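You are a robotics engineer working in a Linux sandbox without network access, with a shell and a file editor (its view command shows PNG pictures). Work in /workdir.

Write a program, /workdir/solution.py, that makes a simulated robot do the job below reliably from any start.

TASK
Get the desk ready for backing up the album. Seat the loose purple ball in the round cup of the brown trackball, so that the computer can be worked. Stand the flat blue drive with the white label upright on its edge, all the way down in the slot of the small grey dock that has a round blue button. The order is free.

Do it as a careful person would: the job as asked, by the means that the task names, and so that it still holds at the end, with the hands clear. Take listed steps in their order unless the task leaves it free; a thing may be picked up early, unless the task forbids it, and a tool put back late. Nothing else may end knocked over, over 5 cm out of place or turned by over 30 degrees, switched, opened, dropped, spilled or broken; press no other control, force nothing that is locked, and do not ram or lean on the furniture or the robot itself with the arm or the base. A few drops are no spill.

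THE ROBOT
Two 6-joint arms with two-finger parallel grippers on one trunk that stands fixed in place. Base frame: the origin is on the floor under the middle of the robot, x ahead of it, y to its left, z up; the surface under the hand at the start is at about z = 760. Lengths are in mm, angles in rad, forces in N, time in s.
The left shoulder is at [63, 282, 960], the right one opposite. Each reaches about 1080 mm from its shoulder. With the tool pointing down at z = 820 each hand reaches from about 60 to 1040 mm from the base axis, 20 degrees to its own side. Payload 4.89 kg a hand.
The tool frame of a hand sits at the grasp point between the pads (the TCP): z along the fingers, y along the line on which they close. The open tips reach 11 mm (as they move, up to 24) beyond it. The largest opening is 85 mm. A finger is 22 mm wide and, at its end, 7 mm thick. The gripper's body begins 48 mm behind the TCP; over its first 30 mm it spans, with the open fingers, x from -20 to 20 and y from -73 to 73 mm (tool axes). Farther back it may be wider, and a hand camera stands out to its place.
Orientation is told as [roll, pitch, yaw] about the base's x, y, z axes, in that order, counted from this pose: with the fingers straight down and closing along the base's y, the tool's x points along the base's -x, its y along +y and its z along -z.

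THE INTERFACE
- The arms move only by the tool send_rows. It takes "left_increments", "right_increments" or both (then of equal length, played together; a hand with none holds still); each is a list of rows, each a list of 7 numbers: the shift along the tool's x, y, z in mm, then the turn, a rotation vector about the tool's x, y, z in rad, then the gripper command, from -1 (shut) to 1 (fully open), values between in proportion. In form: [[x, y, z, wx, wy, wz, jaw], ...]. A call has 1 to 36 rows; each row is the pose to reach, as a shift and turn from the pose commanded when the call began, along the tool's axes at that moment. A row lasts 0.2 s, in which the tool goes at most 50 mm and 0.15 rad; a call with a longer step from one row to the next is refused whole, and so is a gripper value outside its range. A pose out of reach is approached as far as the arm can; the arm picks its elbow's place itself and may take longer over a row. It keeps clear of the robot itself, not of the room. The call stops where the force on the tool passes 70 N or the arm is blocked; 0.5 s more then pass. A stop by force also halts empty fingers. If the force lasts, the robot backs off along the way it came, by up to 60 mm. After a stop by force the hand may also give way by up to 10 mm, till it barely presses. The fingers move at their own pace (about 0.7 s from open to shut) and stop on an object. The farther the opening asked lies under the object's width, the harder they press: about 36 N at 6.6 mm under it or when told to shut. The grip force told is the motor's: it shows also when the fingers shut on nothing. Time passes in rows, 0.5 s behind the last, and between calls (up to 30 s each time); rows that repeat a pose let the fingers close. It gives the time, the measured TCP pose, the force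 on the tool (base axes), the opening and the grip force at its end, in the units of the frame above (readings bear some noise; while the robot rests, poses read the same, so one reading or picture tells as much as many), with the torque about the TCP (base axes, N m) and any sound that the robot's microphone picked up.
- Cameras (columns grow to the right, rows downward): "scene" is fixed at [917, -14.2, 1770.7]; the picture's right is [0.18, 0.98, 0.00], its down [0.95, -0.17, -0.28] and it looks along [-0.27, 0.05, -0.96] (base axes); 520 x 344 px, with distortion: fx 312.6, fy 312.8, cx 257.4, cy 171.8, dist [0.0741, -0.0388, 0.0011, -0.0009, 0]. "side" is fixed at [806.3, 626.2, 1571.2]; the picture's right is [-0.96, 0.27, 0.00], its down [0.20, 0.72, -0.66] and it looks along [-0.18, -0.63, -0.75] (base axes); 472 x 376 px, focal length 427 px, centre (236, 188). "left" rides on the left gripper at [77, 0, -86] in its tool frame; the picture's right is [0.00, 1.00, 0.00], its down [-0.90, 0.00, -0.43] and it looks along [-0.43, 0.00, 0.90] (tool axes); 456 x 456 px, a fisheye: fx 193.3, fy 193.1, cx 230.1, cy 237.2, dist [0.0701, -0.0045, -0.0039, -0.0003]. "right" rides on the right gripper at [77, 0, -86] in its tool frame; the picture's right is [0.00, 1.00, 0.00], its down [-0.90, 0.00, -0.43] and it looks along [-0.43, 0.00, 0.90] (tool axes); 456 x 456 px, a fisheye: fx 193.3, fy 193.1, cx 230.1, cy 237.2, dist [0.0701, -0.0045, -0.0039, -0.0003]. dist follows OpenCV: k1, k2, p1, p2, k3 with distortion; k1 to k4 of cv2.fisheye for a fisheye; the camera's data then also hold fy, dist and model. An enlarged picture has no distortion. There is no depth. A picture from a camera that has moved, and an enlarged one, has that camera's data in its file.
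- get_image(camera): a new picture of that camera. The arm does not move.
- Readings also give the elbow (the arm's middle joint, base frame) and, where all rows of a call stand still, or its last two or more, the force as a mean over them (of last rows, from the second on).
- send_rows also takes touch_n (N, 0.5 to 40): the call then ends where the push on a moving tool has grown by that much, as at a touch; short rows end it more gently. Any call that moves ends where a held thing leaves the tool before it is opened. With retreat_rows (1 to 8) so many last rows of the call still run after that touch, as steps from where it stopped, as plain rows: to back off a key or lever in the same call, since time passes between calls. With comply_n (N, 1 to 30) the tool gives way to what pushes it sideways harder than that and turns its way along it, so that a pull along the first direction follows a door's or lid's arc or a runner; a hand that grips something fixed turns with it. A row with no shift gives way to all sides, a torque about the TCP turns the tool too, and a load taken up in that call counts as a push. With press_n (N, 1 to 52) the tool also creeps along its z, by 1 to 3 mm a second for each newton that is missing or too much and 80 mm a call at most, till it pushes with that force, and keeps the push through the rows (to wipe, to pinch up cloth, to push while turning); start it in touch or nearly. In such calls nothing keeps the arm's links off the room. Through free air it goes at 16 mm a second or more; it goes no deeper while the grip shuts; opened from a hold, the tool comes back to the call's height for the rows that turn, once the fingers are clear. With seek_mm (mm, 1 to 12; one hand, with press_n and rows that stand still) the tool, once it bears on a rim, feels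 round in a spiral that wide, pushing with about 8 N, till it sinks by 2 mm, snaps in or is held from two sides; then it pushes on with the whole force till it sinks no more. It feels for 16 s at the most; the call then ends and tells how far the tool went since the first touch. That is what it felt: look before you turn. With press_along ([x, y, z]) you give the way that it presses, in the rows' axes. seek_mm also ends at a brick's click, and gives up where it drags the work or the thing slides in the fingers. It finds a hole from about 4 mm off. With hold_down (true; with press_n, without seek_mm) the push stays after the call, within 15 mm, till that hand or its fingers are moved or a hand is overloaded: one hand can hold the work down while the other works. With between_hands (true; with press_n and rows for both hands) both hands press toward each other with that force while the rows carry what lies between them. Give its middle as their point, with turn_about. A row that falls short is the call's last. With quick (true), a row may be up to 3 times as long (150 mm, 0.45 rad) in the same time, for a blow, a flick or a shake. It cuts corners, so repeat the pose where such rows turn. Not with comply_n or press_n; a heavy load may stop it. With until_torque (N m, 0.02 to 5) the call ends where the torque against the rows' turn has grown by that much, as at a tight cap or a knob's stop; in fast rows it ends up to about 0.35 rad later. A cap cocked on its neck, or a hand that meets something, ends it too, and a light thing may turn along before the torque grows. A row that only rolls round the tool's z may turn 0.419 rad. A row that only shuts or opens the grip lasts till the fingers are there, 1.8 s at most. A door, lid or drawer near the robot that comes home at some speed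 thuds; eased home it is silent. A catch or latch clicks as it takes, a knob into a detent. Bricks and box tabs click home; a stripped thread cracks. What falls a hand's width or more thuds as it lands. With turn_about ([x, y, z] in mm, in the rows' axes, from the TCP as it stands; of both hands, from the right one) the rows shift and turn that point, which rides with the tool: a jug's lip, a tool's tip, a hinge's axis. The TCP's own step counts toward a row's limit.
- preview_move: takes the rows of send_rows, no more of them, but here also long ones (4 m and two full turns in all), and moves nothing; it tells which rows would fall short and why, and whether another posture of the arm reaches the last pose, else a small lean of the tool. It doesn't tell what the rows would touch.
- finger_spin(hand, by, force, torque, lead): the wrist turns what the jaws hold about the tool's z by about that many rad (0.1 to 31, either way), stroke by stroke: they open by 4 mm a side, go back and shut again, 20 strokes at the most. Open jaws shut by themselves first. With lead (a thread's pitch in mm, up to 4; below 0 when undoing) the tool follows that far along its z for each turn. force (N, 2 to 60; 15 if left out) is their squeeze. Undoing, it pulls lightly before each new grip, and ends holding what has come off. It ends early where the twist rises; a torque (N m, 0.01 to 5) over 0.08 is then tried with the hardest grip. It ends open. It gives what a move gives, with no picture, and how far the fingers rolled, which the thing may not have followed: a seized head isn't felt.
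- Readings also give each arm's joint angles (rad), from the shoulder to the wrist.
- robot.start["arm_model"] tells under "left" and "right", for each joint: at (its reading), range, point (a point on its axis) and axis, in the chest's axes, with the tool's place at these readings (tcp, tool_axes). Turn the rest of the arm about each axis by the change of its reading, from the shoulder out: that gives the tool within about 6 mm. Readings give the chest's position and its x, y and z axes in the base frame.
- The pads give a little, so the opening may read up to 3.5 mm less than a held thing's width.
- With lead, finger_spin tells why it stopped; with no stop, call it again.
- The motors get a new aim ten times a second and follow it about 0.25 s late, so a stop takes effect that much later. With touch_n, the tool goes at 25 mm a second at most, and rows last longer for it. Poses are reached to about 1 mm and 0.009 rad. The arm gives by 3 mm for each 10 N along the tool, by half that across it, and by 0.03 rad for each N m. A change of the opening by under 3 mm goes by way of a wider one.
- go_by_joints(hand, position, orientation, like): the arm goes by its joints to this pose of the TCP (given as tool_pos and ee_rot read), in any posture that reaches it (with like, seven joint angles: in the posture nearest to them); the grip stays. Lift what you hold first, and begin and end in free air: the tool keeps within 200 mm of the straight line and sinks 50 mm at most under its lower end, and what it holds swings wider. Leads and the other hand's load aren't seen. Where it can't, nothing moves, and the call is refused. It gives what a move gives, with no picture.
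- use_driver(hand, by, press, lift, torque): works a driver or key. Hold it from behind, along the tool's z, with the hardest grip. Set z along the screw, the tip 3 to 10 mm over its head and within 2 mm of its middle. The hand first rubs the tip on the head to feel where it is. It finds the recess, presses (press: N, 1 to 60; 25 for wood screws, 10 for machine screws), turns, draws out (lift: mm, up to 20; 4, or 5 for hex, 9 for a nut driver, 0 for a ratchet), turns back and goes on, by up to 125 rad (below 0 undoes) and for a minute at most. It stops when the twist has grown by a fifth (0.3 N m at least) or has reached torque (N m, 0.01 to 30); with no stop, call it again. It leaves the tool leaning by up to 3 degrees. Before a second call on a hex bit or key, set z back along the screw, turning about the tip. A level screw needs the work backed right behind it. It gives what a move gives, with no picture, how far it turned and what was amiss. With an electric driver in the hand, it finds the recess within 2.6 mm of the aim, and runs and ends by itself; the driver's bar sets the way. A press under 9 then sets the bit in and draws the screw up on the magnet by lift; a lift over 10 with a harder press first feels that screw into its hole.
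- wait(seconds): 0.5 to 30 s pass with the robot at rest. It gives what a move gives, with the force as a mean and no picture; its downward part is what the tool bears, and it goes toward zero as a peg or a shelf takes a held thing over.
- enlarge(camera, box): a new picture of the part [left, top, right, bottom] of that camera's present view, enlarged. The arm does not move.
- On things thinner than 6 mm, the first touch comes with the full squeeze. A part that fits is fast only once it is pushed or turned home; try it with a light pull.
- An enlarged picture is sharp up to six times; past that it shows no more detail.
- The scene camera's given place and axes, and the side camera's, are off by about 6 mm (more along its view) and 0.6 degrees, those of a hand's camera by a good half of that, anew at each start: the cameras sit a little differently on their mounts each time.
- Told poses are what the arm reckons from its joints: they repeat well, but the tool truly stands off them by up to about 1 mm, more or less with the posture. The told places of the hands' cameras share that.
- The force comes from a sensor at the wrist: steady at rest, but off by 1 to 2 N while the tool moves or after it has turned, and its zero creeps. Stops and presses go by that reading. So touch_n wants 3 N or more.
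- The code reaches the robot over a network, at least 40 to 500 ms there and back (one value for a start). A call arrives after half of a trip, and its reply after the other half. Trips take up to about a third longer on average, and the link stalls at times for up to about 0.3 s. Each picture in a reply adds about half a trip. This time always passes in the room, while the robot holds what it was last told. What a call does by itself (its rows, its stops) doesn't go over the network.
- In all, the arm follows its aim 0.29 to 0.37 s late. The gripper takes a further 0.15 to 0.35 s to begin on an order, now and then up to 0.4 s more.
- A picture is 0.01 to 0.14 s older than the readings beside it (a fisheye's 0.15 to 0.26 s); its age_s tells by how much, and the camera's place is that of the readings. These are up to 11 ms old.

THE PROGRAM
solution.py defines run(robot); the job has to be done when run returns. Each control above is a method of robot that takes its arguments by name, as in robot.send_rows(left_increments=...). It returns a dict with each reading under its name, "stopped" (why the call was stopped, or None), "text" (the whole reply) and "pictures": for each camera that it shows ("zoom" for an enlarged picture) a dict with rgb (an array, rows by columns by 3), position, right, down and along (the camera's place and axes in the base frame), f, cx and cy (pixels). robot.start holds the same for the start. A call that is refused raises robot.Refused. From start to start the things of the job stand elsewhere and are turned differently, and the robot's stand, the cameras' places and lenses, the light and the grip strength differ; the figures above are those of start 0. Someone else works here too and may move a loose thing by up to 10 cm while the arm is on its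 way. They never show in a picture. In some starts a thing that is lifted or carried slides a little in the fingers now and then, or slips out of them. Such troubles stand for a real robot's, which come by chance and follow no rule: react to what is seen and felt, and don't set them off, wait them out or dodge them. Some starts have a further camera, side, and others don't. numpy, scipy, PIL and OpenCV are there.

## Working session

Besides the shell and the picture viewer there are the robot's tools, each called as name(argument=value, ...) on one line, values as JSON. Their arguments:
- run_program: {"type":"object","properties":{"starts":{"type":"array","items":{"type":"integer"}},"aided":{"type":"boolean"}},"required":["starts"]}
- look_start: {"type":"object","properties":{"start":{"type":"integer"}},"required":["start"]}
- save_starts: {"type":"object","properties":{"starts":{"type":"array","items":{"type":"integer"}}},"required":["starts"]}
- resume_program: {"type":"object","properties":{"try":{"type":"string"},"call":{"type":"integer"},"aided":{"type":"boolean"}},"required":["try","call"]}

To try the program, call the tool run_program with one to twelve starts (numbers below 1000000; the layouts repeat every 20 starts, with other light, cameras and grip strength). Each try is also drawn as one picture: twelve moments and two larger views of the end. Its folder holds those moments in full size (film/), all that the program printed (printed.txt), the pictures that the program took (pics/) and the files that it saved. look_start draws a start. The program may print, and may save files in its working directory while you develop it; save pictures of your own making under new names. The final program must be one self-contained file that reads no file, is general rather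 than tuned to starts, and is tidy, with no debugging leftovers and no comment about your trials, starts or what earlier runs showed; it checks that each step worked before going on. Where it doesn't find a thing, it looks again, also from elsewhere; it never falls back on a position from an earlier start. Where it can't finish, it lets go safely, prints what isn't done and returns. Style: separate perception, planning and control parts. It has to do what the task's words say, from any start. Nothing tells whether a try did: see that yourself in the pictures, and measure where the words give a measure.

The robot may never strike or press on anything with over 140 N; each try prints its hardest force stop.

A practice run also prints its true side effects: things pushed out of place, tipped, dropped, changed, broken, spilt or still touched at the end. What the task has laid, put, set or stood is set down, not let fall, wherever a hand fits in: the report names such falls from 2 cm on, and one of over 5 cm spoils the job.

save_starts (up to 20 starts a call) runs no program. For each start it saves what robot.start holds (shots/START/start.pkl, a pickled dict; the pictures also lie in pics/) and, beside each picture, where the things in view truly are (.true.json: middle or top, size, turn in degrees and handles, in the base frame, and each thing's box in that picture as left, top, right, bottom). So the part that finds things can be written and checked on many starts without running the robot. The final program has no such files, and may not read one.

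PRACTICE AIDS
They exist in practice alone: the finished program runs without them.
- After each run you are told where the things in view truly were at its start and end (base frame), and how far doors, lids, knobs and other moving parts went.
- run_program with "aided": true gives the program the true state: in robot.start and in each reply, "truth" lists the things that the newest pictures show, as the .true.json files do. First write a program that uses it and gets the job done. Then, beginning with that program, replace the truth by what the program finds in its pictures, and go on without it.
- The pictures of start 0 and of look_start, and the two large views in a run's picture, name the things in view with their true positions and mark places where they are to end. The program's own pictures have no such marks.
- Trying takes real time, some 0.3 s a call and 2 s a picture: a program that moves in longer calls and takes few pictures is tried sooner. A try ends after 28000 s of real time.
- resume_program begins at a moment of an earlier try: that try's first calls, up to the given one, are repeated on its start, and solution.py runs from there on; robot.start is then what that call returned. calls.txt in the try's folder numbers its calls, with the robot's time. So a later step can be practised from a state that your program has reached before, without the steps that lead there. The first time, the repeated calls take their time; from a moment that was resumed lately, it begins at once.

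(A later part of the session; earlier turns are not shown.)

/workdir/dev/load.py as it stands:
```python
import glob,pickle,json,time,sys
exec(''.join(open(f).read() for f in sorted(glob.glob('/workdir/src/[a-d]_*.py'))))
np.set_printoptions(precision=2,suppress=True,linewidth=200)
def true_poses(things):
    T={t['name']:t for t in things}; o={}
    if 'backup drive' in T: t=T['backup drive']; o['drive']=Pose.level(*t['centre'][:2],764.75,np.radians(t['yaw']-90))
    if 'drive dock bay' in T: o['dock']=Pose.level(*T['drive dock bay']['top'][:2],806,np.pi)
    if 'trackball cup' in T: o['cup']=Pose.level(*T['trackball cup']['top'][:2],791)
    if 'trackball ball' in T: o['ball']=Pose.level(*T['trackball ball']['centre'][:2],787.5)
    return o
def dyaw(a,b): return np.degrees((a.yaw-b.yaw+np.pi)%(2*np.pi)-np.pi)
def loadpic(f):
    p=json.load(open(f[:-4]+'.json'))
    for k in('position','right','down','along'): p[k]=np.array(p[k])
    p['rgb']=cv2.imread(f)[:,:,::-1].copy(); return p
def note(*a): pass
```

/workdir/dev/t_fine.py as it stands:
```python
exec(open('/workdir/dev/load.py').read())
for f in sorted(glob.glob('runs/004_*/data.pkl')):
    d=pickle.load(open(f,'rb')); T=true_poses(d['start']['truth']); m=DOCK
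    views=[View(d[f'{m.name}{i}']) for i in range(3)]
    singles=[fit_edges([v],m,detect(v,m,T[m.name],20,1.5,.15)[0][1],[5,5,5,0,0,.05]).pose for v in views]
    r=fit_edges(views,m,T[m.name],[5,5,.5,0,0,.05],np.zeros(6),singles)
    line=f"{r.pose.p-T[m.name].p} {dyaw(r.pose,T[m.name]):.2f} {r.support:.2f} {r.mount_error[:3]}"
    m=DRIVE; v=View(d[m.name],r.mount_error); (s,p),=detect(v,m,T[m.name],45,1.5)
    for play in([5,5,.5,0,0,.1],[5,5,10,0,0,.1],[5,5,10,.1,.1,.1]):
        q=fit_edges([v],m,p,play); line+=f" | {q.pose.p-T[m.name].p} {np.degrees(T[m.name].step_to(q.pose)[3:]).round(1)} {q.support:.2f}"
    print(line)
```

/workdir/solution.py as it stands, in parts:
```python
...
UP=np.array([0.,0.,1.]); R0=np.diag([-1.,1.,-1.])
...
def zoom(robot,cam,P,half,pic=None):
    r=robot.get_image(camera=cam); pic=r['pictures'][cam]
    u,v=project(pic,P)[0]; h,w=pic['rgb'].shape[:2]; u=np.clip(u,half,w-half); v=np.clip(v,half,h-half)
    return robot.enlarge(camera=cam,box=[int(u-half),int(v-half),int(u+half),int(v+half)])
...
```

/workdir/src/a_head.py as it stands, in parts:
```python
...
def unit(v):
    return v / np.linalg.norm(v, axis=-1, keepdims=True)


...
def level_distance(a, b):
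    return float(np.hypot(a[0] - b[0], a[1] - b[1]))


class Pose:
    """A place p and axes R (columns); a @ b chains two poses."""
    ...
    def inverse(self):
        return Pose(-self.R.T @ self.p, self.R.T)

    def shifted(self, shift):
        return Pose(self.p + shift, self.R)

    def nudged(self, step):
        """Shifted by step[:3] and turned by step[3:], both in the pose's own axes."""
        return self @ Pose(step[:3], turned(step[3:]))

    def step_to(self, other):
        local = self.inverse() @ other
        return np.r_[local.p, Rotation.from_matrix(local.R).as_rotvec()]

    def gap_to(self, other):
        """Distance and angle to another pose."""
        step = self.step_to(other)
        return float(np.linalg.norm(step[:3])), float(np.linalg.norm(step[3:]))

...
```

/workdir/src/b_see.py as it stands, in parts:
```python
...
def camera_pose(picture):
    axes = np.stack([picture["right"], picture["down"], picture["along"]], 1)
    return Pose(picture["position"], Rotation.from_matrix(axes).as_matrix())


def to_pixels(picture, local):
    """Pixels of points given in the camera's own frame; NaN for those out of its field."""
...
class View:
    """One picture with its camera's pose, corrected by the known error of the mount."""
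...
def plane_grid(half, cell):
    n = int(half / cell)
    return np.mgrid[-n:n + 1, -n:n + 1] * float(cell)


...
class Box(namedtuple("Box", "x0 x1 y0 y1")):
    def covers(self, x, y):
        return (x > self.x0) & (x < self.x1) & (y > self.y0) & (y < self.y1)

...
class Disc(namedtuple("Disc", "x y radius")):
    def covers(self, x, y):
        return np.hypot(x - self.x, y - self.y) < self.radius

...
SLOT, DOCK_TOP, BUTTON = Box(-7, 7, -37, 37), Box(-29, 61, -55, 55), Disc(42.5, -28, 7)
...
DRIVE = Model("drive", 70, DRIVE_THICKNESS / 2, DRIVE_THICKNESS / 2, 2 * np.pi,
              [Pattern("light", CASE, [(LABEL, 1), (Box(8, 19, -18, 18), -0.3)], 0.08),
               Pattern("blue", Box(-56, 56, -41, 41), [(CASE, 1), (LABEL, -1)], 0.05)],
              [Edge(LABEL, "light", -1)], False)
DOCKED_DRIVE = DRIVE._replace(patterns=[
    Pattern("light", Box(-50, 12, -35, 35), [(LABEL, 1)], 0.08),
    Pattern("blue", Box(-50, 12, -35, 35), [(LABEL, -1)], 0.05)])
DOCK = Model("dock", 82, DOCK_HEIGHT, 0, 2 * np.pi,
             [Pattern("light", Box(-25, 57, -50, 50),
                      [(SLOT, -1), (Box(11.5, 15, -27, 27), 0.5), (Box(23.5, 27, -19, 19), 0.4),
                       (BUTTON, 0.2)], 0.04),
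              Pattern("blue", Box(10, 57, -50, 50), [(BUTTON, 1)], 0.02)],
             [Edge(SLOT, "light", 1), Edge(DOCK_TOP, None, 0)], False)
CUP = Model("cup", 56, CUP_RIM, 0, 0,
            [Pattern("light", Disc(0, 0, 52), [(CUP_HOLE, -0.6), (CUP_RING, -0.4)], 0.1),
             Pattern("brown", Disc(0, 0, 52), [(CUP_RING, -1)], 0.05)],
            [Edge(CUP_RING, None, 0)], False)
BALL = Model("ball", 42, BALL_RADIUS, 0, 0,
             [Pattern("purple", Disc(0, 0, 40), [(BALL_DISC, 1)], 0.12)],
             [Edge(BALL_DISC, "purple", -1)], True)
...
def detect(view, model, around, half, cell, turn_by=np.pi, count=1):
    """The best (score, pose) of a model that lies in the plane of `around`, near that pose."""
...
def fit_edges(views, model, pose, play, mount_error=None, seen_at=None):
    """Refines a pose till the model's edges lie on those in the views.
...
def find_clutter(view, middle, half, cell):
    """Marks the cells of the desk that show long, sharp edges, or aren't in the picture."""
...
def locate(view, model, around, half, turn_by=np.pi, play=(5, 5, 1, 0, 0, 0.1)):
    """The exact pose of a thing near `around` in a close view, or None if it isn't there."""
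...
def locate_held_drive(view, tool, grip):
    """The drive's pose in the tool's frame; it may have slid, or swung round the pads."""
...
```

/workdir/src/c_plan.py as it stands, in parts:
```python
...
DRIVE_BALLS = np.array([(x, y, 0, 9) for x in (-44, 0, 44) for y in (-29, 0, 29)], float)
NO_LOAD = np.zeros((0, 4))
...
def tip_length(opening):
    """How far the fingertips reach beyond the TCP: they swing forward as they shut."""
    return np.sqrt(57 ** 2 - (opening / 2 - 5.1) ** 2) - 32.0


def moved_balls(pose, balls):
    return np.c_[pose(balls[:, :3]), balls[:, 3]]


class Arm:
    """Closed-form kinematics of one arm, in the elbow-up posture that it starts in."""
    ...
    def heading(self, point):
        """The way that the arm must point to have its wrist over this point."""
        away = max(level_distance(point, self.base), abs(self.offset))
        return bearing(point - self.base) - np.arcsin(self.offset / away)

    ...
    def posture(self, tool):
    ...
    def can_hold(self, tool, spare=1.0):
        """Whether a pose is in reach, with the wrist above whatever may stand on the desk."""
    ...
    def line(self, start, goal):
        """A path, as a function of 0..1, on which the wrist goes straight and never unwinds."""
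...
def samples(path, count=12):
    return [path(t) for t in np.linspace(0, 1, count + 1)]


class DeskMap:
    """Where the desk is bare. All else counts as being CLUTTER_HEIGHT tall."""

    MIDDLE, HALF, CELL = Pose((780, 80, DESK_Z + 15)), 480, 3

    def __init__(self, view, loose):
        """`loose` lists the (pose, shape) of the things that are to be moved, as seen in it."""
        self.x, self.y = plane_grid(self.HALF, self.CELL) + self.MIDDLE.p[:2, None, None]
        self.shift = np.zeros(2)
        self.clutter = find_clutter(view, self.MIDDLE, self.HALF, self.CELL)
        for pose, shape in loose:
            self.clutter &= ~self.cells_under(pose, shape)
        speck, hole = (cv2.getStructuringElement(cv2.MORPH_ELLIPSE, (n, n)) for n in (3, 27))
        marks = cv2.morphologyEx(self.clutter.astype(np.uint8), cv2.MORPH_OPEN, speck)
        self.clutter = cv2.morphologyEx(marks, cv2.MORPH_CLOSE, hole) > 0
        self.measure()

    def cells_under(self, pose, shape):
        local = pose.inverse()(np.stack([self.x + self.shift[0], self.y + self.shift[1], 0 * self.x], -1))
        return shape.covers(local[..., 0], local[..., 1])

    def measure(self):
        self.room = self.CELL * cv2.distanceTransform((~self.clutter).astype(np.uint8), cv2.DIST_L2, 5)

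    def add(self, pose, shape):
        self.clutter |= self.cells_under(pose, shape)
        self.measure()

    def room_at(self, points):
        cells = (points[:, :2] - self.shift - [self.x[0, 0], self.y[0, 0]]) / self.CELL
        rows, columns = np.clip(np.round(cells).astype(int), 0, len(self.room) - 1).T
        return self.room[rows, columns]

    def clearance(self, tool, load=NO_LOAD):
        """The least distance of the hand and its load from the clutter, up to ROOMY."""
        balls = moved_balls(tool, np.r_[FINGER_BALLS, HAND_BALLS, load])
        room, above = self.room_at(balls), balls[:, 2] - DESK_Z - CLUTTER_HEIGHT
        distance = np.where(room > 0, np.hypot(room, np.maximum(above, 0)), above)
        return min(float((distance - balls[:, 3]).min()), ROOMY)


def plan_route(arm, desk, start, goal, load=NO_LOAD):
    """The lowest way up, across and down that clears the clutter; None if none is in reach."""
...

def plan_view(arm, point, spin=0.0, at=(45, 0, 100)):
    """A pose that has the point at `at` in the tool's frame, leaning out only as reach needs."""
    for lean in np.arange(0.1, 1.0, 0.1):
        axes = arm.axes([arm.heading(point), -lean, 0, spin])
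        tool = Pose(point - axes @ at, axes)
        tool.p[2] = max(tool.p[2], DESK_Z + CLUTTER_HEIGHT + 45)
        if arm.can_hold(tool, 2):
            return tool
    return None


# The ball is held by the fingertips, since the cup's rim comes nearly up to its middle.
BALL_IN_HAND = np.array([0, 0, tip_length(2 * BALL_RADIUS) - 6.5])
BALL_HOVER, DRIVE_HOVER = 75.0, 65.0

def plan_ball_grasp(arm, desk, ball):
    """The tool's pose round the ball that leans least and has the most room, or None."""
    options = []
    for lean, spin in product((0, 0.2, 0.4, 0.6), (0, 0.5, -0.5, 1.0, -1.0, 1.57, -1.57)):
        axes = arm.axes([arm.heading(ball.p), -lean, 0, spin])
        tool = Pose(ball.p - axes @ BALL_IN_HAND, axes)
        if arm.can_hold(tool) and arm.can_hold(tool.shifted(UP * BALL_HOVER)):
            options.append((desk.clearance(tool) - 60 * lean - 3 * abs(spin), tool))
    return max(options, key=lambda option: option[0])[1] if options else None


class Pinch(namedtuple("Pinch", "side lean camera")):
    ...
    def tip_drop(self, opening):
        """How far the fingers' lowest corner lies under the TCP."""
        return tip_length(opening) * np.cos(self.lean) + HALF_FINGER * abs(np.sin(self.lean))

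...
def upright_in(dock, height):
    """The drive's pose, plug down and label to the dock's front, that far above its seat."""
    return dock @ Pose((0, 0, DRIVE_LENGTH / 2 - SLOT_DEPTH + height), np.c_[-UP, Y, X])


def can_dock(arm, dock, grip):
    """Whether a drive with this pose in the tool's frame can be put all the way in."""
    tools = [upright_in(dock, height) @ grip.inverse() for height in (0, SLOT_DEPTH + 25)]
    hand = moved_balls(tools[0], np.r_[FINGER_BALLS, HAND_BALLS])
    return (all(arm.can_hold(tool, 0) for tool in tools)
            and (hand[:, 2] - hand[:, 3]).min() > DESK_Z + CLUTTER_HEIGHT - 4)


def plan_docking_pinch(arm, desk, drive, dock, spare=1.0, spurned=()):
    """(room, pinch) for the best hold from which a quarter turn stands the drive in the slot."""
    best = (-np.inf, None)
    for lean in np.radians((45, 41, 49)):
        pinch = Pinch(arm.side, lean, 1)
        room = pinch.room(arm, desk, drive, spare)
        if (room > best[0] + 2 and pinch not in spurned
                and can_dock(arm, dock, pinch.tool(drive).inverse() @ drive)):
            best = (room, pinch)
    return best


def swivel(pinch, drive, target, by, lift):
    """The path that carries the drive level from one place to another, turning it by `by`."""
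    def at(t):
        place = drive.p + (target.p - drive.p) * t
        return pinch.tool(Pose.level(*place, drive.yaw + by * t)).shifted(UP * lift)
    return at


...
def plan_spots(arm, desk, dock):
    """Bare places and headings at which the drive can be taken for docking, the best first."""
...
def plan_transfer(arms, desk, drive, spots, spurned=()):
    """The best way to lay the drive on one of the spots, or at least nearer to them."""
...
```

View /workdir/start0/pics/000_scene.png

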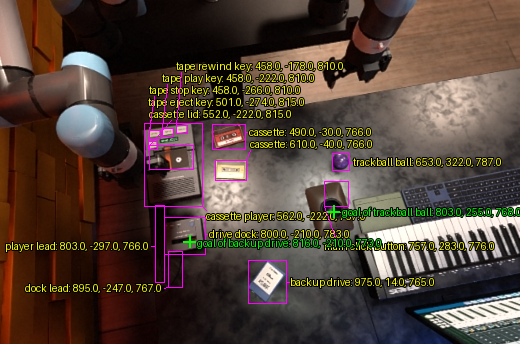

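```bash
cd /workdir && python3 dev/t_fine.py && python3 - <<'EOF'
import re
p='/workdir/src/c_plan.py'; s=open(p).read()
a=s.index('class DeskMap:'); b=s.index('    def clearance(self')
s=s[:a]+'''class DeskMap:
    """Where the desk is bare. All else counts as being CLUTTER_HEIGHT tall."""

    MIDDLE, HALF, CELL = Pose((780, 80, DESK_Z + 15)), 480, 3

    def __init__(self, view=None):
        self.x, self.y = plane_grid(self.HALF, self.CELL) + self.MIDDLE.p[:2, None, None]
        self.known = np.zeros(self.x.shape, bool)
        self.seen = find_clutter(view, self.MIDDLE, self.HALF, self.CELL) if view else ~self.known
        self.measure()

    def cells_under(self, pose, shape):
        local = pose.inverse()(np.stack([self.x, self.y, 0 * self.x], -1))
        return shape.covers(local[..., 0], local[..., 1])

    def measure(self):
        speck, hole = (cv2.getStructuringElement(cv2.MORPH_ELLIPSE, (n, n)) for n in (3, 27))
        marks = cv2.morphologyEx(self.seen.astype(np.uint8), cv2.MORPH_OPEN, speck)
        clutter = (cv2.morphologyEx(marks, cv2.MORPH_CLOSE, hole) > 0) | self.known
        self.room = self.CELL * cv2.distanceTransform((~clutter).astype(np.uint8), cv2.DIST_L2, 5)

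    def add(self, pose, shape):
        self.known |= self.cells_under(pose, shape)
        self.measure()

    def erase(self, pose, shape):
        self.seen &= ~self.cells_under(pose, shape)
        self.measure()

    def room_at(self, points):
        cells = (points[:, :2] - [self.x[0, 0], self.y[0, 0]]) / self.CELL
        rows, columns = np.clip(np.round(cells).astype(int), 0, len(self.room) - 1).T
        return self.room[rows, columns]

'''+s[b:]
a=s.index('def plan_view('); b=s.index('# The ball is held')
s=s[:a]+'''def plan_view(arm, point, spin=0.0, distance=100.0):
    """A pose from which the hand's camera sees the point past the fingers, or None."""
    for lean, aside in product(np.arange(0.15, 1.0, 0.1), (45, 20)):
        axes = arm.axes([arm.heading(point), -lean, 0, spin])
        tool = Pose(point - axes @ [aside, 0, distance], axes)
        tool.p[2] = max(tool.p[2], DESK_Z + CLUTTER_HEIGHT + 45)
        if arm.can_hold(tool, 1.5):
            return tool
    return None


def plan_rest(arm):
    """A pose near the trunk, where the hand is clear of the desk and of the cameras' view."""
    return Pose((400, 320 if arm.side == "left" else -280, DESK_Z + 300), TOOL_DOWN)


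'''+s[b:]
s=s.replace('tip_length(2 * BALL_RADIUS) - 6.5','tip_length(2 * BALL_RADIUS) - 9')
s=s.replace('''def plan_ball_grasp(arm, desk, ball):
    """The tool's pose round the ball that leans least and has the most room, or None."""''','''def plan_ball_hold(arm, desk, ball):
    """The tool's pose round a ball at this place that leans least and has most room, or None."""''')
s=s.replace("arm.heading(ball.p), -lean, 0, spin])\n        tool = Pose(ball.p - axes","arm.heading(ball), -lean, 0, spin])\n        tool = Pose(ball - axes")
open(p,'w').write(s)
EOF
cat > src/d_control.py <<'EOF'
# ======================================================================================
# Control
# ======================================================================================

class Setback(Exception):
    """A step didn't go as planned."""


class Hand:
    """Moves one arm and its gripper, and takes pictures with the camera on it."""

    ROW_SHIFT, ROW_TURN, MOST_ROWS = 42.0, 0.125, 34

    def __init__(self, robot, side):
        self.robot, self.side, self.arm = robot, side, Arm(robot.start, side)
        self.read(robot.start)
        self.lens = robot.start["pictures"][side]
        self.mount = self.pose.inverse() @ camera_pose(self.lens)
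        self.mount_error = np.zeros(6)
        self.opening = WIDEST
        self.held_width = None

    def read(self, reply):
        axes = Rotation.from_euler("xyz", reply[f"{self.side}_ee_rot"]).as_matrix() @ TOOL_DOWN
        self.pose = Pose(reply[f"{self.side}_tool_pos"], axes)
        self.gap = reply[f"{self.side}_finger_gap"]

    def play(self, poses, **options):
        """Goes through the poses in one call; tells why it stopped early, if it did."""
        jaw = 2 * self.opening / WIDEST - 1
        rows = [[*self.pose.step_to(pose).tolist(), jaw] for pose in poses]
        reply = self.robot.send_rows(**{f"{self.side}_increments": rows}, **options)
        self.read(reply)
        note("play", self, reply, poses, options)
        return reply["stopped"]

    def follow(self, legs):
        """Goes along each path in turn, easing in and out."""
        for leg in legs:
            fine = samples(leg, 24)
            shift, turn = 24 * np.max([a.gap_to(b) for a, b in zip(fine, fine[1:])], 0)
            rows = 1.5 * max(shift / self.ROW_SHIFT, turn / self.ROW_TURN) + 2
            calls = int(np.ceil(rows / self.MOST_ROWS))
            t = np.r_[np.linspace(0, 1, int(np.ceil(rows / calls)) + 1)[1:], 1]
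            for call in range(calls):
                poses = [leg((call + eased) / calls) for eased in t * t * (3 - 2 * t)]
                stopped = self.play(poses)
                self.check_hold()
                shift, turn = self.pose.gap_to(poses[-1])
                if stopped or shift > 12 or turn > 0.06:
                    raise Setback(f"the {self.side} hand didn't get there ({stopped})")

    def move(self, goal):
        self.follow([self.arm.line(self.pose, goal)])

    def move_exactly(self, goal):
        for _ in range(3):
            shift, turn = self.pose.gap_to(goal)
            if shift < 0.5 and turn < 0.006:
                return
            self.move(goal)

    def lower(self, depth, force=4.0):
        """Goes down by that much at most, till it meets that force; tells whether it did."""
        steps = np.linspace(0, depth, min(int(depth / 4) + 2, self.MOST_ROWS))[1:]
        stopped = self.play([self.pose.shifted(-UP * step) for step in steps], touch_n=force)
        self.check_hold()
        return bool(stopped)

    def set_fingers(self, opening):
        self.opening = opening
        self.play([self.pose])

    def grasp(self, width):
        self.set_fingers(0.0)
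        if not width - 4.5 < self.gap < width + 2.5:
            gap = self.gap
            self.set_fingers(WIDEST)
            raise Setback(f"the fingers shut to {gap:.0f} mm instead of {width:.0f} mm")
        self.held_width = width

    def release(self, opening=WIDEST):
        self.held_width = None
        self.set_fingers(opening)

    def check_hold(self):
        if self.held_width and self.gap < self.held_width - 6:
            self.held_width = None
            raise Setback(f"what the {self.side} hand held has slipped out")

    def look(self, point=None, radius=None):
        """The hand camera's whole view, or an enlarged one of what lies round a point."""
        if point is not None:
            local = (self.pose @ self.mount).inverse()(point)
            middle = to_pixels(self.lens, local)
            half = min(self.lens["f"] * radius / np.linalg.norm(local), 150)
            if np.isfinite(middle).all():
                middle = np.clip(middle, half, np.array(self.lens["rgb"].shape[1::-1]) - half - 1)
                box = [int(side) for side in np.r_[middle - half, middle + half]]
                reply = self.robot.enlarge(camera=self.side, box=box)
                note("picture", reply)
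                return View(reply["pictures"]["zoom"], self.mount_error)
        return View(self.robot.get_image(camera=self.side)["pictures"][self.side], self.mount_error)


EOF
cat > src/e_job.py <<'EOF'
# ======================================================================================
# The job
# ======================================================================================

FOOTPRINT = {"drive": Box(-68, 68, -53, 53), "ball": Disc(0, 0, 55),
             "dock": DOCK_TOP, "cup": Disc(0, 0, 55)}


class Workplace:
    """Both hands, and what they have found out about the desk."""

    def __init__(self, robot):
        self.robot = robot
        self.hands = {side: Hand(robot, side) for side in ("left", "right")}
        self.desk = DeskMap()
        self.fixtures = {}
        self.scene_errors = []

    def go(self, hand, goal, load=NO_LOAD):
        """Takes one hand to a pose, once the other is out of its way."""
        for other in self.hands.values():
            if other is not hand:
                self.rest(other)
        legs = goal and plan_route(hand.arm, self.desk, hand.pose, goal, load)
        if not legs:
            raise Setback(f"the {hand.side} hand has no way to get there")
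        hand.follow(legs)

    def rest(self, hand):
        goal = plan_rest(hand.arm)
        if hand.pose.gap_to(goal)[0] > 15:
            if hand.pose.p[2] < DESK_Z + 170:
                hand.move(plan_rise(hand.arm, hand.pose, DESK_Z + 180))
            hand.move(goal)

    def fixed_view(self, camera):
        for hand in self.hands.values():
            self.rest(hand)
        picture = self.robot.get_image(camera=camera)["pictures"][camera]
        shift = np.mean(self.scene_errors, 0) if camera == "scene" and self.scene_errors else 0 * UP
        return View(picture, np.r_[shift @ camera_pose(picture).R, 0, 0, 0])

    def overviews(self):
        """Views of the desk: from the fixed cameras first, then from the hands held high."""
        view = self.fixed_view("scene")
        self.desk = DeskMap(view)
        for name, pose in self.fixtures.items():
            self.desk.add(pose, FOOTPRINT[name])
        yield "scene", view
        if "side" in self.robot.start["pictures"]:
            yield "side", self.fixed_view("side")
        for x, y in ((850, 230), (580, 300), (850, -130), (600, -60)):
            hand = self.hands["left" if y > 0 else "right"]
            self.go(hand, plan_view(hand.arm, np.array([x, y, DESK_Z]), distance=220))
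            yield hand.side, hand.look()

    def find(self, model, side):
        """Searches the desk for a thing, and makes sure of it from close by."""
        hand = self.hands[side]
        for camera, view in self.overviews():
            plane = Pose((*DeskMap.MIDDLE.p[:2], DESK_Z + model.rest))
            for score, guess in detect(view, model, plane, DeskMap.HALF, 3, count=3):
                note("candidate", model.name, camera, score, guess)
                pose = self.inspect(hand, model, guess) if score > 0.45 else None
                if pose is None:
                    continue
                if model in (DRIVE, BALL):
                    self.desk.erase(guess, FOOTPRINT[model.name])
                elif camera == "scene":
                    self.scene_errors.append(view.camera.p - view.told.p + (pose.p - guess.p) * (1, 1, 0))
                return pose
        raise Setback(f"the {model.name} is nowhere to be seen")

    def inspect(self, hand, model, guess):
        """The pose of a thing at or near a guess, seen from close by; None if it isn't there."""
        for _ in range(2):
            tool = plan_view(hand.arm, guess.p, distance=130 if model is DRIVE else 110)
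            if tool is None:
                return None
            self.go(hand, tool)
            pose = locate(hand.look(guess.p, model.radius + 45), model, guess, 45)
            if pose is not None:
                return pose
            score, guess = detect(hand.look(), model, guess, 170, 2.5)[0]
            note("wide", model.name, score, guess)
            if score < 0.55:
                break
        return None

    def measure_fixture(self, model, side):
        """Finds the cup or the dock; views of it from three sides also calibrate the camera."""
        hand, guess = self.hands[side], self.find(model, side)
        views, seen_at = [], []
        for spin in (0.0, 1.8, -1.8):
            middle = guess([15 if model is DOCK else 0, 0, 0])
            tool = plan_view(hand.arm, middle, spin)
            if tool is not None:
                self.go(hand, tool)
                view = hand.look(middle, 90)
                pose = locate(view, model, guess, 25, 0.15, (5, 5, 5, 0, 0, 0.05))
                if pose is not None:
                    views.append(view)
                    seen_at.append(pose)
        if len(views) < 2:
            raise Setback(f"the {model.name} can't be made out well enough")
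        play = (5, 5, 0.4, 0, 0, 0.05 if model.period else 0)
        guess = Pose((*np.mean([pose.p for pose in seen_at], 0)[:2], DESK_Z + model.rest), seen_at[0].R)
        fit = fit_edges(views, model, guess, play, hand.mount_error, seen_at)
        note("fixture", model.name, fit.support, fit.pose, fit.mount_error)
        if fit.support < 0.5:
            raise Setback(f"the views of the {model.name} disagree")
        hand.mount_error = fit.mount_error
        self.fixtures[model.name] = fit.pose

    def fixture(self, model):
        if model.name not in self.fixtures:
            self.measure_fixture(model, "left" if model is CUP else "right")
        return self.fixtures[model.name]

    def look_again(self, hand, model, pose):
        """Where a loose thing is now, looking first from where the hand is."""
        found = locate(hand.look(pose.p, model.radius + 35), model, pose, 30, 0.4)
        found = found or self.inspect(hand, model, pose)
        if found is None:
            raise Setback(f"the {model.name} is no longer there")
        return found


class BallTask:
    """Seats the ball in the cup."""

    name = "the ball is not seated in the trackball's cup"

    def __init__(self, place):
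        self.place, self.hand = place, place.hands["left"]
        self.taken_at = None

    @property
    def seat(self):
        return self.place.fixture(CUP).p + UP * (CUP_FLOOR + BALL_RADIUS - CUP_RIM)

    def is_done(self):
        if "cup" not in self.place.fixtures:
            return False
        self.place.go(self.hand, plan_view(self.hand.arm, self.seat))
        return ball_is_seated(self.hand.look(self.seat, 70), self.seat)

    def attempt(self):
        self.place.fixture(CUP)
        self.pick(self.place.find(BALL, "left"))
        self.put()

    def pick(self, ball):
        place, hand = self.place, self.hand
        for _ in range(6):
            tool = plan_ball_hold(hand.arm, place.desk, ball.p)
            place.go(hand, tool and tool.shifted(UP * BALL_HOVER))
            ball, before = place.look_again(hand, BALL, ball), ball
            if level_distance(ball.p, before.p) < 4:
                break
        else:
            raise Setback("the ball doesn't lie still")
        tool = tool.shifted(ball.p - before.p)
        hand.move_exactly(tool.shifted(UP * 48))
        if hand.lower(48):
            raise Setback("something is in the fingers' way to the ball")
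        hand.grasp(2 * BALL_RADIUS)
        self.taken_at = hand.pose

    def put(self):
        place, hand = self.place, self.hand
        tool = plan_ball_hold(hand.arm, place.desk, self.seat)
        clear = CUP_RIM - CUP_FLOOR + 14
        hand.move(hand.pose.shifted(UP * 20))
        place.go(hand, tool and tool.shifted(UP * clear), np.r_[BALL_IN_HAND, BALL_RADIUS][None])
        view = hand.look(hand.pose(BALL_IN_HAND) - UP * 15, 75)
        if not still_there(view, CUP, place.fixture(CUP), 0.3):
            del place.fixtures["cup"]
            raise Setback("the cup is no longer there")
        held = locate_held_ball(view, hand.pose, BALL_IN_HAND)
        tool = Pose(self.seat - tool.R @ held, tool.R)
        hand.move_exactly(tool.shifted(UP * clear))
        hand.lower(clear + 3)
        note("ball down", hand.pose(held) - self.seat)
        if hand.pose(held)[2] > self.seat[2] + 15:
            raise Setback("the ball doesn't go down into the cup")
        hand.release(2 * BALL_RADIUS + 14)
        hand.move(hand.pose.shifted(UP * 60))
        hand.release()


class DriveTask:
    """Stands the drive in the dock, first laying it down elsewhere if its hold needs that."""

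    name = "the drive is not standing in the dock's slot"

    def __init__(self, place):
        self.place, self.hand = place, place.hands["right"]
        self.spurned = []
        self.taken_at = None

    def is_done(self):
        if "dock" not in self.place.fixtures:
            return False
        seat = upright_in(self.place.fixture(DOCK), 0)
        self.place.go(self.hand, plan_dock_view(self.hand.arm, seat))
        return drive_is_seated(self.hand.look(seat.p, 85), seat)

    def attempt(self):
        place = self.place
        dock = place.fixture(DOCK)
        drive = place.find(DRIVE, "right")
        arms = {side: hand.arm for side, hand in place.hands.items()}
        for _ in range(8):
            pinch, transfer = plan_next_move(arms, place.desk, drive, dock, self.spurned)
            note("plan", drive, pinch, transfer)
            if pinch is None:
                raise Setback("the drive lies where no hand can take it")
            hand = place.hands[pinch.side]
            place.go(hand, pinch.tool(drive).shifted(UP * DRIVE_HOVER))
            drive, before = place.look_again(hand, DRIVE, drive), drive
            shift, turn = drive.gap_to(before)
            if shift > 6 or turn > 0.05:
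                continue
            grip = self.pick(hand, pinch, drive)
            if transfer is None:
                return self.insert(grip)
            self.lay_down(hand, transfer, drive)
            drive = place.look_again(hand, DRIVE, transfer.target)
        raise Setback("the drive couldn't be brought into a hold fit for docking")

    def pick(self, hand, pinch, drive):
        """Pinches the drive with the fingertips just off the desk; gives its pose in the hand."""
        tool = pinch.tool(drive)
        advance = pinch.tip_drop(DRIVE_WIDTH) - pinch.tip_drop(WIDEST) + 1
        hand.move_exactly(tool.shifted(UP * 45))
        hand.lower(45 + advance + 4)
        early = hand.pose.p[2] - (tool.p[2] - advance)
        note("desk touch", early)
        if early > 4:
            self.spurned.append(pinch)
            raise Setback("something is in the fingers' way to the drive")
        hand.move_exactly(tool.shifted(UP * np.clip(early, -2, 1)))
        hand.grasp(DRIVE_WIDTH)
        self.taken_at, self.spurned = hand.pose, []
        held = locate(hand.look(drive.p, 95), DRIVE, drive, 30, 0.2)
        if held is None:
            raise Setback("the drive isn't in the fingers as planned")
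        return hand.pose.inverse() @ held

    def lay_down(self, hand, transfer, drive):
        path = swivel(transfer.pinch, drive, transfer.target, transfer.by, transfer.lift)
        hand.follow([hand.arm.line(hand.pose, path(0)), path])
        hand.lower(transfer.lift + 4)
        early = hand.pose.p[2] - path(1).p[2] + transfer.lift
        note("laid", early)
        hand.release()
        hand.move(hand.pose.shifted(UP * DRIVE_HOVER))

    def insert(self, grip):
        place, hand = self.place, self.hand
        dock = place.fixture(DOCK)
        hand.move(hand.pose.shifted(UP * 20))
        place.go(hand, upright_in(dock, SLOT_DEPTH + 25) @ grip.inverse(), moved_balls(grip, DRIVE_BALLS))
        for offset in ((0, 0), (0, 0), (2, 0), (-2, 0), (0, 2), (0, -2)):
            aim = dock.nudged([*offset, 0, 0, 0, 0])
            grip = self.line_up(aim, grip)
            hand.lower(SLOT_DEPTH + 12 + 4)
            height = (hand.pose @ grip).p[2] - upright_in(dock, 0).p[2]
            note("inserted", height)
            if height < SLOT_DEPTH - 8:
                hand.lower(max(height, 0) + 6, force=10)
                height = (hand.pose @ grip).p[2] - upright_in(dock, 0).p[2]
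                note("pushed", height)
            if height < 3:
                hand.move(hand.pose.shifted(UP * 2))
                hand.release()
                hand.move(hand.pose.nudged([0, 0, -70, 0, 0, 0]))
                return
            hand.move(hand.pose.shifted(UP * (SLOT_DEPTH + 15 - height)))
        raise Setback("the drive doesn't go into the slot")

    def line_up(self, dock, grip):
        """Holds the drive upright just over the slot; gives its pose in the hand as last seen."""
        hand = self.hand
        for again in range(4):
            view = hand.look((hand.pose @ grip).p - UP * 20, 105)
            grip, before = locate_held_drive(view, hand.pose, grip), grip
            if grip is None or not can_dock(hand.arm, dock, grip):
                raise Setback("the drive has shifted too far in the fingers")
            if not still_there(view, DOCK, self.place.fixture(DOCK), 0.3):
                del self.place.fixtures["dock"]
                raise Setback("the dock is no longer there")
            hand.move_exactly(upright_in(dock, SLOT_DEPTH + 12) @ grip.inverse())
            shift, turn = grip.gap_to(before)
            if shift < 1.5 and turn < 0.03:
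                break
        return grip


def recover(place, task):
    """After a setback: sets down what a hand still holds where it took it, and lifts the hands."""
    for hand in place.hands.values():
        if hand.held_width:
            hand.set_fingers(0.0)
            try:
                hand.check_hold()
                hand.move(hand.pose.shifted(UP * 40))
                place.go(hand, task.taken_at.shifted(UP * 60))
                hand.lower(64)
            except Setback as setback:
                print(f"Setback: {setback}.")
        hand.release()
        if hand.pose.p[2] < DESK_Z + 100:
            hand.move(plan_rise(hand.arm, hand.pose, DESK_Z + 110))


def run(robot):
    place = Workplace(robot)
    tasks = [BallTask(place), DriveTask(place)]
    undone = []
    for task in tasks:
        for _ in range(5):
            try:
                task.attempt()
            except (Setback, robot.Refused) as setback:
                print(f"Setback: {setback}.")
                recover(place, task)
            if task.is_done():
                break
        else:
            undone.append(task.name)
    for hand in place.hands.values():
        place.rest(hand)
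    print("Not done: " + "; ".join(undone) if undone else "Done: the ball and the drive are seated.")
EOF
python3 - <<'EOF'
p='/workdir/src/b_see.py'; s=open(p).read()
s=s.rstrip('\n')+'''


def locate_held_ball(view, tool, nominal):
    """The ball's middle in the tool's frame; the nominal one if the fingers hide too much."""
    fit = fit_edges([view], BALL, detect(view, BALL, tool @ Pose(nominal), 15, 1.5)[0][1],
                    (5, 1, 5, 0, 0, 0))
    note("held ball", fit.support, tool.inverse()(fit.pose.p) - nominal)
    return tool.inverse()(fit.pose.p) if fit.support > 0.4 else nominal


def still_there(view, model, pose, share):
    """Whether that share of a partly hidden thing's edges shows where they were."""
    fit = fit_edges([view], model, pose, (1, 1, 0.5, 0, 0, 0))
    note("still there", model.name, fit.support, fit.pose.p - pose.p)
    return fit.support > share


def ball_is_seated(view, seat):
    score, pose = detect(view, BALL, Pose(seat), 15, 1.5)[0]
    fit = fit_edges([view], BALL, pose, (3, 3, 5, 0, 0, 0))
    note("ball seated", score, fit.support, fit.pose.p - seat)
    return score > 0.45 and level_distance(fit.pose.p, seat) < 5 and fit.pose.p[2] < seat[2] + 6


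def drive_is_seated(view, seat):
    score, pose = detect(view, DOCKED_DRIVE, seat, 24, 1.5, 0.1)[0]
    fit = fit_edges([view], DOCKED_DRIVE, pose, (5, 2, 1.5, 0.03, 0.05, 0.03))
    step = seat.step_to(fit.pose)
    note("drive seated", score, fit.support, step)
    return score > 0.5 and fit.support > 0.5 and abs(step[0]) < 4 and abs(step[3:]).max() < 0.15


'''
open(p,'w').write(s)
p='/workdir/src/c_plan.py'; s=open(p).read()
s=s.replace('''def plan_rest(arm):''','''def plan_rise(arm, tool, height):
    """The pose at that height over the tool, drawn toward the shoulder as far as reach needs."""
    inward = unit((arm.base - tool.p) * (1, 1, 0))
    above = [tool.shifted(UP * (height - tool.p[2]) + inward * back) for back in range(0, 200, 10)]
    return next((pose for pose in above if arm.posture(pose).slack > 8), above[0])


def plan_rest(arm):''')
s=s.replace('''def plan_docking_pinch(''','''def plan_dock_view(arm, seat):
    """A pose in front of a drive that stands in the dock, with its label in the camera's view."""
    z = -unit(seat.R[:, 2] + UP)
    x = unit(UP - seat.R[:, 2])
    return Pose(seat.p + UP * 30 - 90 * z, np.c_[x, np.cross(z, x), z])


def plan_docking_pinch(''')
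s=s.rstrip('\n')+'''


def plan_next_move(arms, desk, drive, dock, spurned):
    """(pinch, transfer): how to take the drive, and where to lay it unless it can be docked so."""
    room, pinch = plan_docking_pinch(arms["right"], desk, drive, dock, spurned=spurned)
    if room >= 8:
        return pinch, None
    transfer = plan_transfer(arms, desk, drive, plan_spots(arms["right"], desk, dock), spurned)
    if transfer is None or room > max(transfer.room - 2, 0):
        return pinch, None
    return transfer.pinch, transfer


'''
open(p,'w').write(s)
EOF
cat > dev/notes.py <<'EOF'


# ---- development log ----
import time as _time
np.set_printoptions(precision=2, suppress=True, linewidth=220)
_T = {'t': 0}
def _fmt(a):
    if isinstance(a, Pose):
        return f"<{a.p.round(1)} yaw {np.degrees(a.yaw):.1f}>"
    if isinstance(a, Transfer):
        return f"T(room {a.room:.0f} to {_fmt(a.target)} by {np.degrees(a.by):.0f} lift {a.lift})"
    if isinstance(a, Pinch):
        return f"P({a.side} {np.degrees(a.lean):.0f} c{a.camera})"
    if isinstance(a, (float, np.floating)):
        return f"{a:.2f}"
    return str(a)
def note(tag, *a):
    if tag == 'play':
        h, r, poses, opt = a; _T['t'] = r['time']
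        extra = [l for l in r['text'].split('\n') if not l.startswith(('left', 'right', 'chest', 'time', 'stopped in row', 'hardest'))]
        s, t = h.pose.gap_to(poses[-1])
        print(f"   . {r['time']:.1f} {h.side[0]} n{len(poses)} {opt or ''} {h.pose.p.round(1)} err {s:.1f} {t:.3f} gap {h.gap} f {r[h.side+'_wrist_force']}", (r['stopped'] or '')[:110], extra or '')
    elif tag == 'picture':
        if 'truth' in a[0]:
            print('   = truth', [(t['name'][-5:], t['centre'], t['yaw'], t.get('tilt')) for t in a[0]['truth'] if t['name'] in ('backup drive', 'trackball ball')])
    else:
        print(f"{_T['t']:.0f}", tag, *map(_fmt, a))
EOF
cat > dev/build.sh <<'EOF'
#!/bin/sh
# usage: build.sh dev|final
cd /workdir
if [ "$1" = final ]; then cat src/[a-e]_*.py | grep -v '^ *note(' > solution.py; else cat src/[a-e]_*.py dev/notes.py > solution.py; fi
python3 -m py_compile solution.py && rm -rf __pycache__ && wc -l solution.py
EOF
chmod +x dev/build.sh; sed -i 's/\[a-d\]_/[a-e]_/' dev/load.py; dev/build.sh dev; python3 -m pyflakes solution.py 2>&1 | head
```

```text
[-0.21  0.05  0.08] 0.06 0.99 [ 1.06 -3.88  3.61] | [-0.    0.68  0.75] [ 0.   0.  -0.1] 1.00 | [-0.15  0.62  0.92] [ 0.   0.  -0.1] 1.00 | [-0.1   0.64  0.87] [ 0.1  0.  -0.1] 1.00
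[ 0.16  0.15 -0.  ] 0.12 0.99 [-1.36 -0.19 -0.12] | [0.18 1.79 0.46] [0.  0.  0.2] 1.00 | [0.02 1.73 0.64] [0.  0.  0.2] 1.00 | [0.61 1.93 0.08] [-0.1  0.4  0.1] 1.00
[-0.26  0.41 -0.01] 0.06 1.00 [ 2.97 -1.03 -2.07] | [-0.    0.93 -0.15] [ 0.   0.  -0.3] 1.00 | [ 0.05  0.95 -0.21] [ 0.   0.  -0.3] 1.00 | [-0.08  0.92 -0.1 ] [-0.2  0.1 -0.2] 1.00
[-0.32 -0.11 -0.  ] 0.11 0.98 [ 2.41 -0.73 -1.04] | [-0.14 -0.14  0.28] [0.  0.  0.1] 1.00 | [-0.21 -0.17  0.37] [0.  0.  0.1] 1.00 | [-0.04 -0.12  0.27] [-0.1 -0.2  0.1] 1.00
[-0.79 -0.66  0.04] 0.17 0.99 [-1.41  1.51  6.62] | [-1.03 -0.69 -0.01] [0.  0.  0.7] 1.00 | [-1.03 -0.69 -0.01] [0.  0.  0.7] 1.00 | [-0.8  -0.64 -0.2 ] [ 0.  -0.2  0.6] 1.00
[0.26 0.42 0.06] 0.02 1.00 [-1.39  0.43  6.78] | [0.63 0.05 0.52] [ 0.   0.  -0.1] 1.00 | [0.49 0.01 0.68] [ 0.   0.  -0.1] 1.00 | [0.75 0.1  0.39] [-0.   0.3  0. ] 1.00
[ 0.28 -0.6   0.02] 0.08 0.96 [-1.36 -0.07  1.39] | [-0.56  1.63  0.35] [0.  0.  0.9] 1.00 | [-0.64  1.59  0.46] [0.  0.  0.9] 1.00 | [-0.39  1.66  0.25] [ 0.  -0.3  0.8] 1.00
[-0.94 -0.28  0.07] 0.19 1.00 [ 3.25 -2.68  4.14] | [-1.1  -0.63 -0.17] [ 0.   0.  -0.1] 1.00 | [-1.06 -0.62 -0.21] [ 0.   0.  -0.1] 1.00 | [-1.34 -0.71  0.07] [-0.2 -0.1 -0.1] 1.00
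[0.2  0.14 0.05] 0.06 0.99 [-2.2  -1.17  3.98] | [-0.27  0.16  0.66] [ 0.   0.  -0.3] 1.00 | [-0.41  0.1   0.82] [ 0.   0.  -0.3] 1.00 | [-0.36  0.13  0.74] [-0.1  0.2 -0.3] 1.00
[-0.31 -0.1  -0.05] 0.01 0.99 [ 0.63  0.27 -5.16] | [ 0.02 -0.4   0.48] [0.  0.  0.6] 1.00 | [-0.14 -0.43  0.67] [0.  0.  0.6] 1.00 | [ 0.14 -0.33  0.53] [ 0.4 -0.4  0.7] 1.00
1205 solution.py
python3.13: No module named pyflakes
```

run_program(starts=[19], aided=true)

```text
start 19: the program crashed; ended at 211 s after 79 calls; force stops 0; side effects: none; picture: runs/005_start19/film.png
truly, at the start (base frame, mm): trackball ball middle [711.0, 396.0, 787.0], turned -119.0 degrees; trackball cup top [853.0, 255.0, 768.0], turned -90.0 degrees; backup drive middle [783.0, 38.0, 765.0], turned 125.0 degrees; drive dock bay top [866.0, -210.0, 773.0], turned -90.0 degrees; tape rewind key middle [508.0, -178.0, 810.0], slid to -0.0 (shut 0.0, open 3.0); tape play key middle [508.0, -222.0, 810.0], slid to -0.0 (shut 0.0, open 3.0); cassette lid middle [602.0, -222.0, 815.0], turned to 0.3 degrees (shut 0.0, open 100.0); tape eject key middle [551.0, -274.0, 815.0], turned to -0.0 degrees (shut 0.0, open 12.0); tape stop key middle [508.0, -266.0, 810.0], slid to -0.0 (shut 0.0, open 3.0); cassette player middle [612.0, -222.0, 787.0], turned -90.0 degrees; cassette middle [540.0, -30.0, 766.0], turned -83.0 degrees; cassette middle [660.0, -40.0, 766.0], turned -102.0 degrees; main click button middle [807.0, 283.0, 776.0], slid to -0.0 (shut 0.0, open 1.0); copy button middle [824.0, -182.0, 808.0], slid to -0.0 (shut 0.0, open 2.0); menu click button middle [810.0, 221.0, 776.0], slid to -0.0 (shut 0.0, open 1.0); keypad enter key middle [838.0, 512.0, 767.0], slid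 to -0.0 (shut 0.0, open 1.0)
truly, at the end (base frame, mm): trackball ball middle [853.0, 255.0, 795.0], turned -130.0 degrees; trackball cup top [853.0, 255.0, 768.0], turned -90.0 degrees; backup drive middle [830.0, -5.0, 765.0], turned -6.0 degrees; drive dock bay top [866.0, -210.0, 773.0], turned -90.0 degrees; tape stop key middle [508.0, -266.0, 810.0], slid to -0.0 (shut 0.0, open 3.0); tape play key middle [508.0, -222.0, 810.0], slid to -0.0 (shut 0.0, open 3.0); tape eject key middle [551.0, -274.0, 815.0], turned to -0.0 degrees (shut 0.0, open 12.0); tape rewind key middle [508.0, -178.0, 810.0], slid to -0.0 (shut 0.0, open 3.0); cassette lid middle [602.0, -222.0, 815.0], turned to 0.3 degrees (shut 0.0, open 100.0); cassette player middle [612.0, -222.0, 787.0], turned -90.0 degrees; cassette middle [540.0, -30.0, 766.0], turned -83.0 degrees
truly, parts that move: tape rewind key slides from 0 (shut) to 3 (open) mm: -0 at the start, -0 to -0 on the way, -0 at the end; tape play key slides from 0 (shut) to 3 (open) mm: -0 at the start, -0 to -0 on the way, -0 at the end; cassette lid turns from 0 (shut) to 100 (open) degrees: 0.3 at the start, 0.3 to 0.3 on the way, 0.3 at the end; tape eject key turns from 0 (shut) to 12 (open) degrees: -0 at the start, -0 to -0 on the way, -0 at the end; tape stop key slides from 0 (shut) to 3 (open) mm: -0 at the start, -0 to -0 on the way, -0 at the end; main click button slides from 0 (shut) to 1 (open) mm: -0 at the start, -0 to -0 on the way, -0 at the end; copy button slides from 0 (shut) to 2 (open) mm: -0 at the start, -0 to -0 on the way, -0 at the end; menu click button slides from 0 (shut) to 1 (open) mm: -0 at the start, -0 to -0 on the way, -0 at the end
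 795.0], -130.0, 1), ('drive', [778.0, -26.0, 765.0], 125.0, 0)]
168 locate drive 0.85 1.00 <[777.5 -26.  766.6] yaw 34.6>
   . 170.2 l n4  [777.4 -26.3 822.4] err 0.3 0.007 gap 85.0 f [-0.1, -1.4, 2.3]  
   . 171.8 l n4  [777.4 -26.3 822.6] err 0.3 0.004 gap 85.0 f [0.8, -1.4, 2.6]  
   . 175.5 l n14 {'touch_n': 4.0} [777.5 -26.3 770.7] err 3.6 0.002 gap 85.0 f [-0.1, -0.6, 0.6] stopped in row 14 (left hand): the force on the tool changed by as much as was asked; the commanded pose now l 
176 desk touch -0.31
   . 177.1 l n4  [777.1 -25.5 777.5] err 0.7 0.005 gap 85.0 f [0.2, -0.4, -0.6]  
   . 178.7 l n4  [777.8 -26.4 777. ] err 0.5 0.005 gap 85.0 f [-0.3, -0.3, -0.5]  
   . 180.2 l n4  [777.8 -26.3 777.2] err 0.4 0.009 gap 85.0 f [-0.4, -0.3, -0.6]  
   . 182.2 l n1  [777.8 -26.3 777.4] err 0.2 0.000 gap 70.0 f [-0.9, 0.0, 2.6]  
   = truth [(' ball', [853.0, 255.0, 795.0], -130.0, 1), ('drive', [778.0, -26.0, 765.0], 125.0, 0)]
182 locate drive 0.65 1.00 <[777.9 -26.5 766.9] yaw 34.4>
   . 184.2 l n4  [776.8 -25.6 801.9] err 1.0 0.005 gap 70.0 f [-0.3, -0.3, -1.2]  
   . 191.2 l n31  [808.6 -13.  803.4] err 0.9 0.004 gap 70.0 f [-1.0, 1.1, -3.2]  
   . 196.8 l n31  [836.5  -1.7 801.7] err 4.0 0.342 gap 28.0 f [-1.3, 2.4, -4.8] stopped in row 25 (left hand): the held thing left the tool; the commanded pose is now the measured one 
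Setback: what the left hand held has slipped out.
   . 199.5 l n1  [836.6  -1.8 801.9] err 0.2 0.001 gap 85.0 f [-1.5, 2.7, -4.9]  
   . 201.5 l n6  [836.5  -1.7 870. ] err 0.1 0.000 gap 85.0 f [-2.1, 2.9, -4.7]  
   . 202.5 r n1  [ 400.6 -280.2 1060. ] err 0.1 0.001 gap 85.0 f [0.1, -0.8, -0.5]  
   . 204.4 l n6  [836.1  -2.2 940.1] err 0.6 0.000 gap 85.0 f [-1.7, 2.7, -5.1]  
   . 210.6 l n27  [ 400.6  320.4 1059.6] err 0.8 0.006 gap 85.0 f [-0.9, 1.2, -2.4]  
Traceback (most recent call last):
  File "solution.py", line 1172, in run
    if task.is_done():
       ~~~~~~~~~~~~^^
  File "solution.py", line 1049, in is_done
    self.place.go(self.hand, plan_dock_view(self.hand.arm, seat))
    ~~~~~~~~~~~~~^^^^^^^^^^^^^^^^^^^^^^^^^^^^^^^^^^^^^^^^^^^^^^^^
  File "solution.py", line 869, in go
    raise Setback(f"the {hand.side} hand has no way to get there")
<run_path>.Setback: the right hand has no way to get there
```

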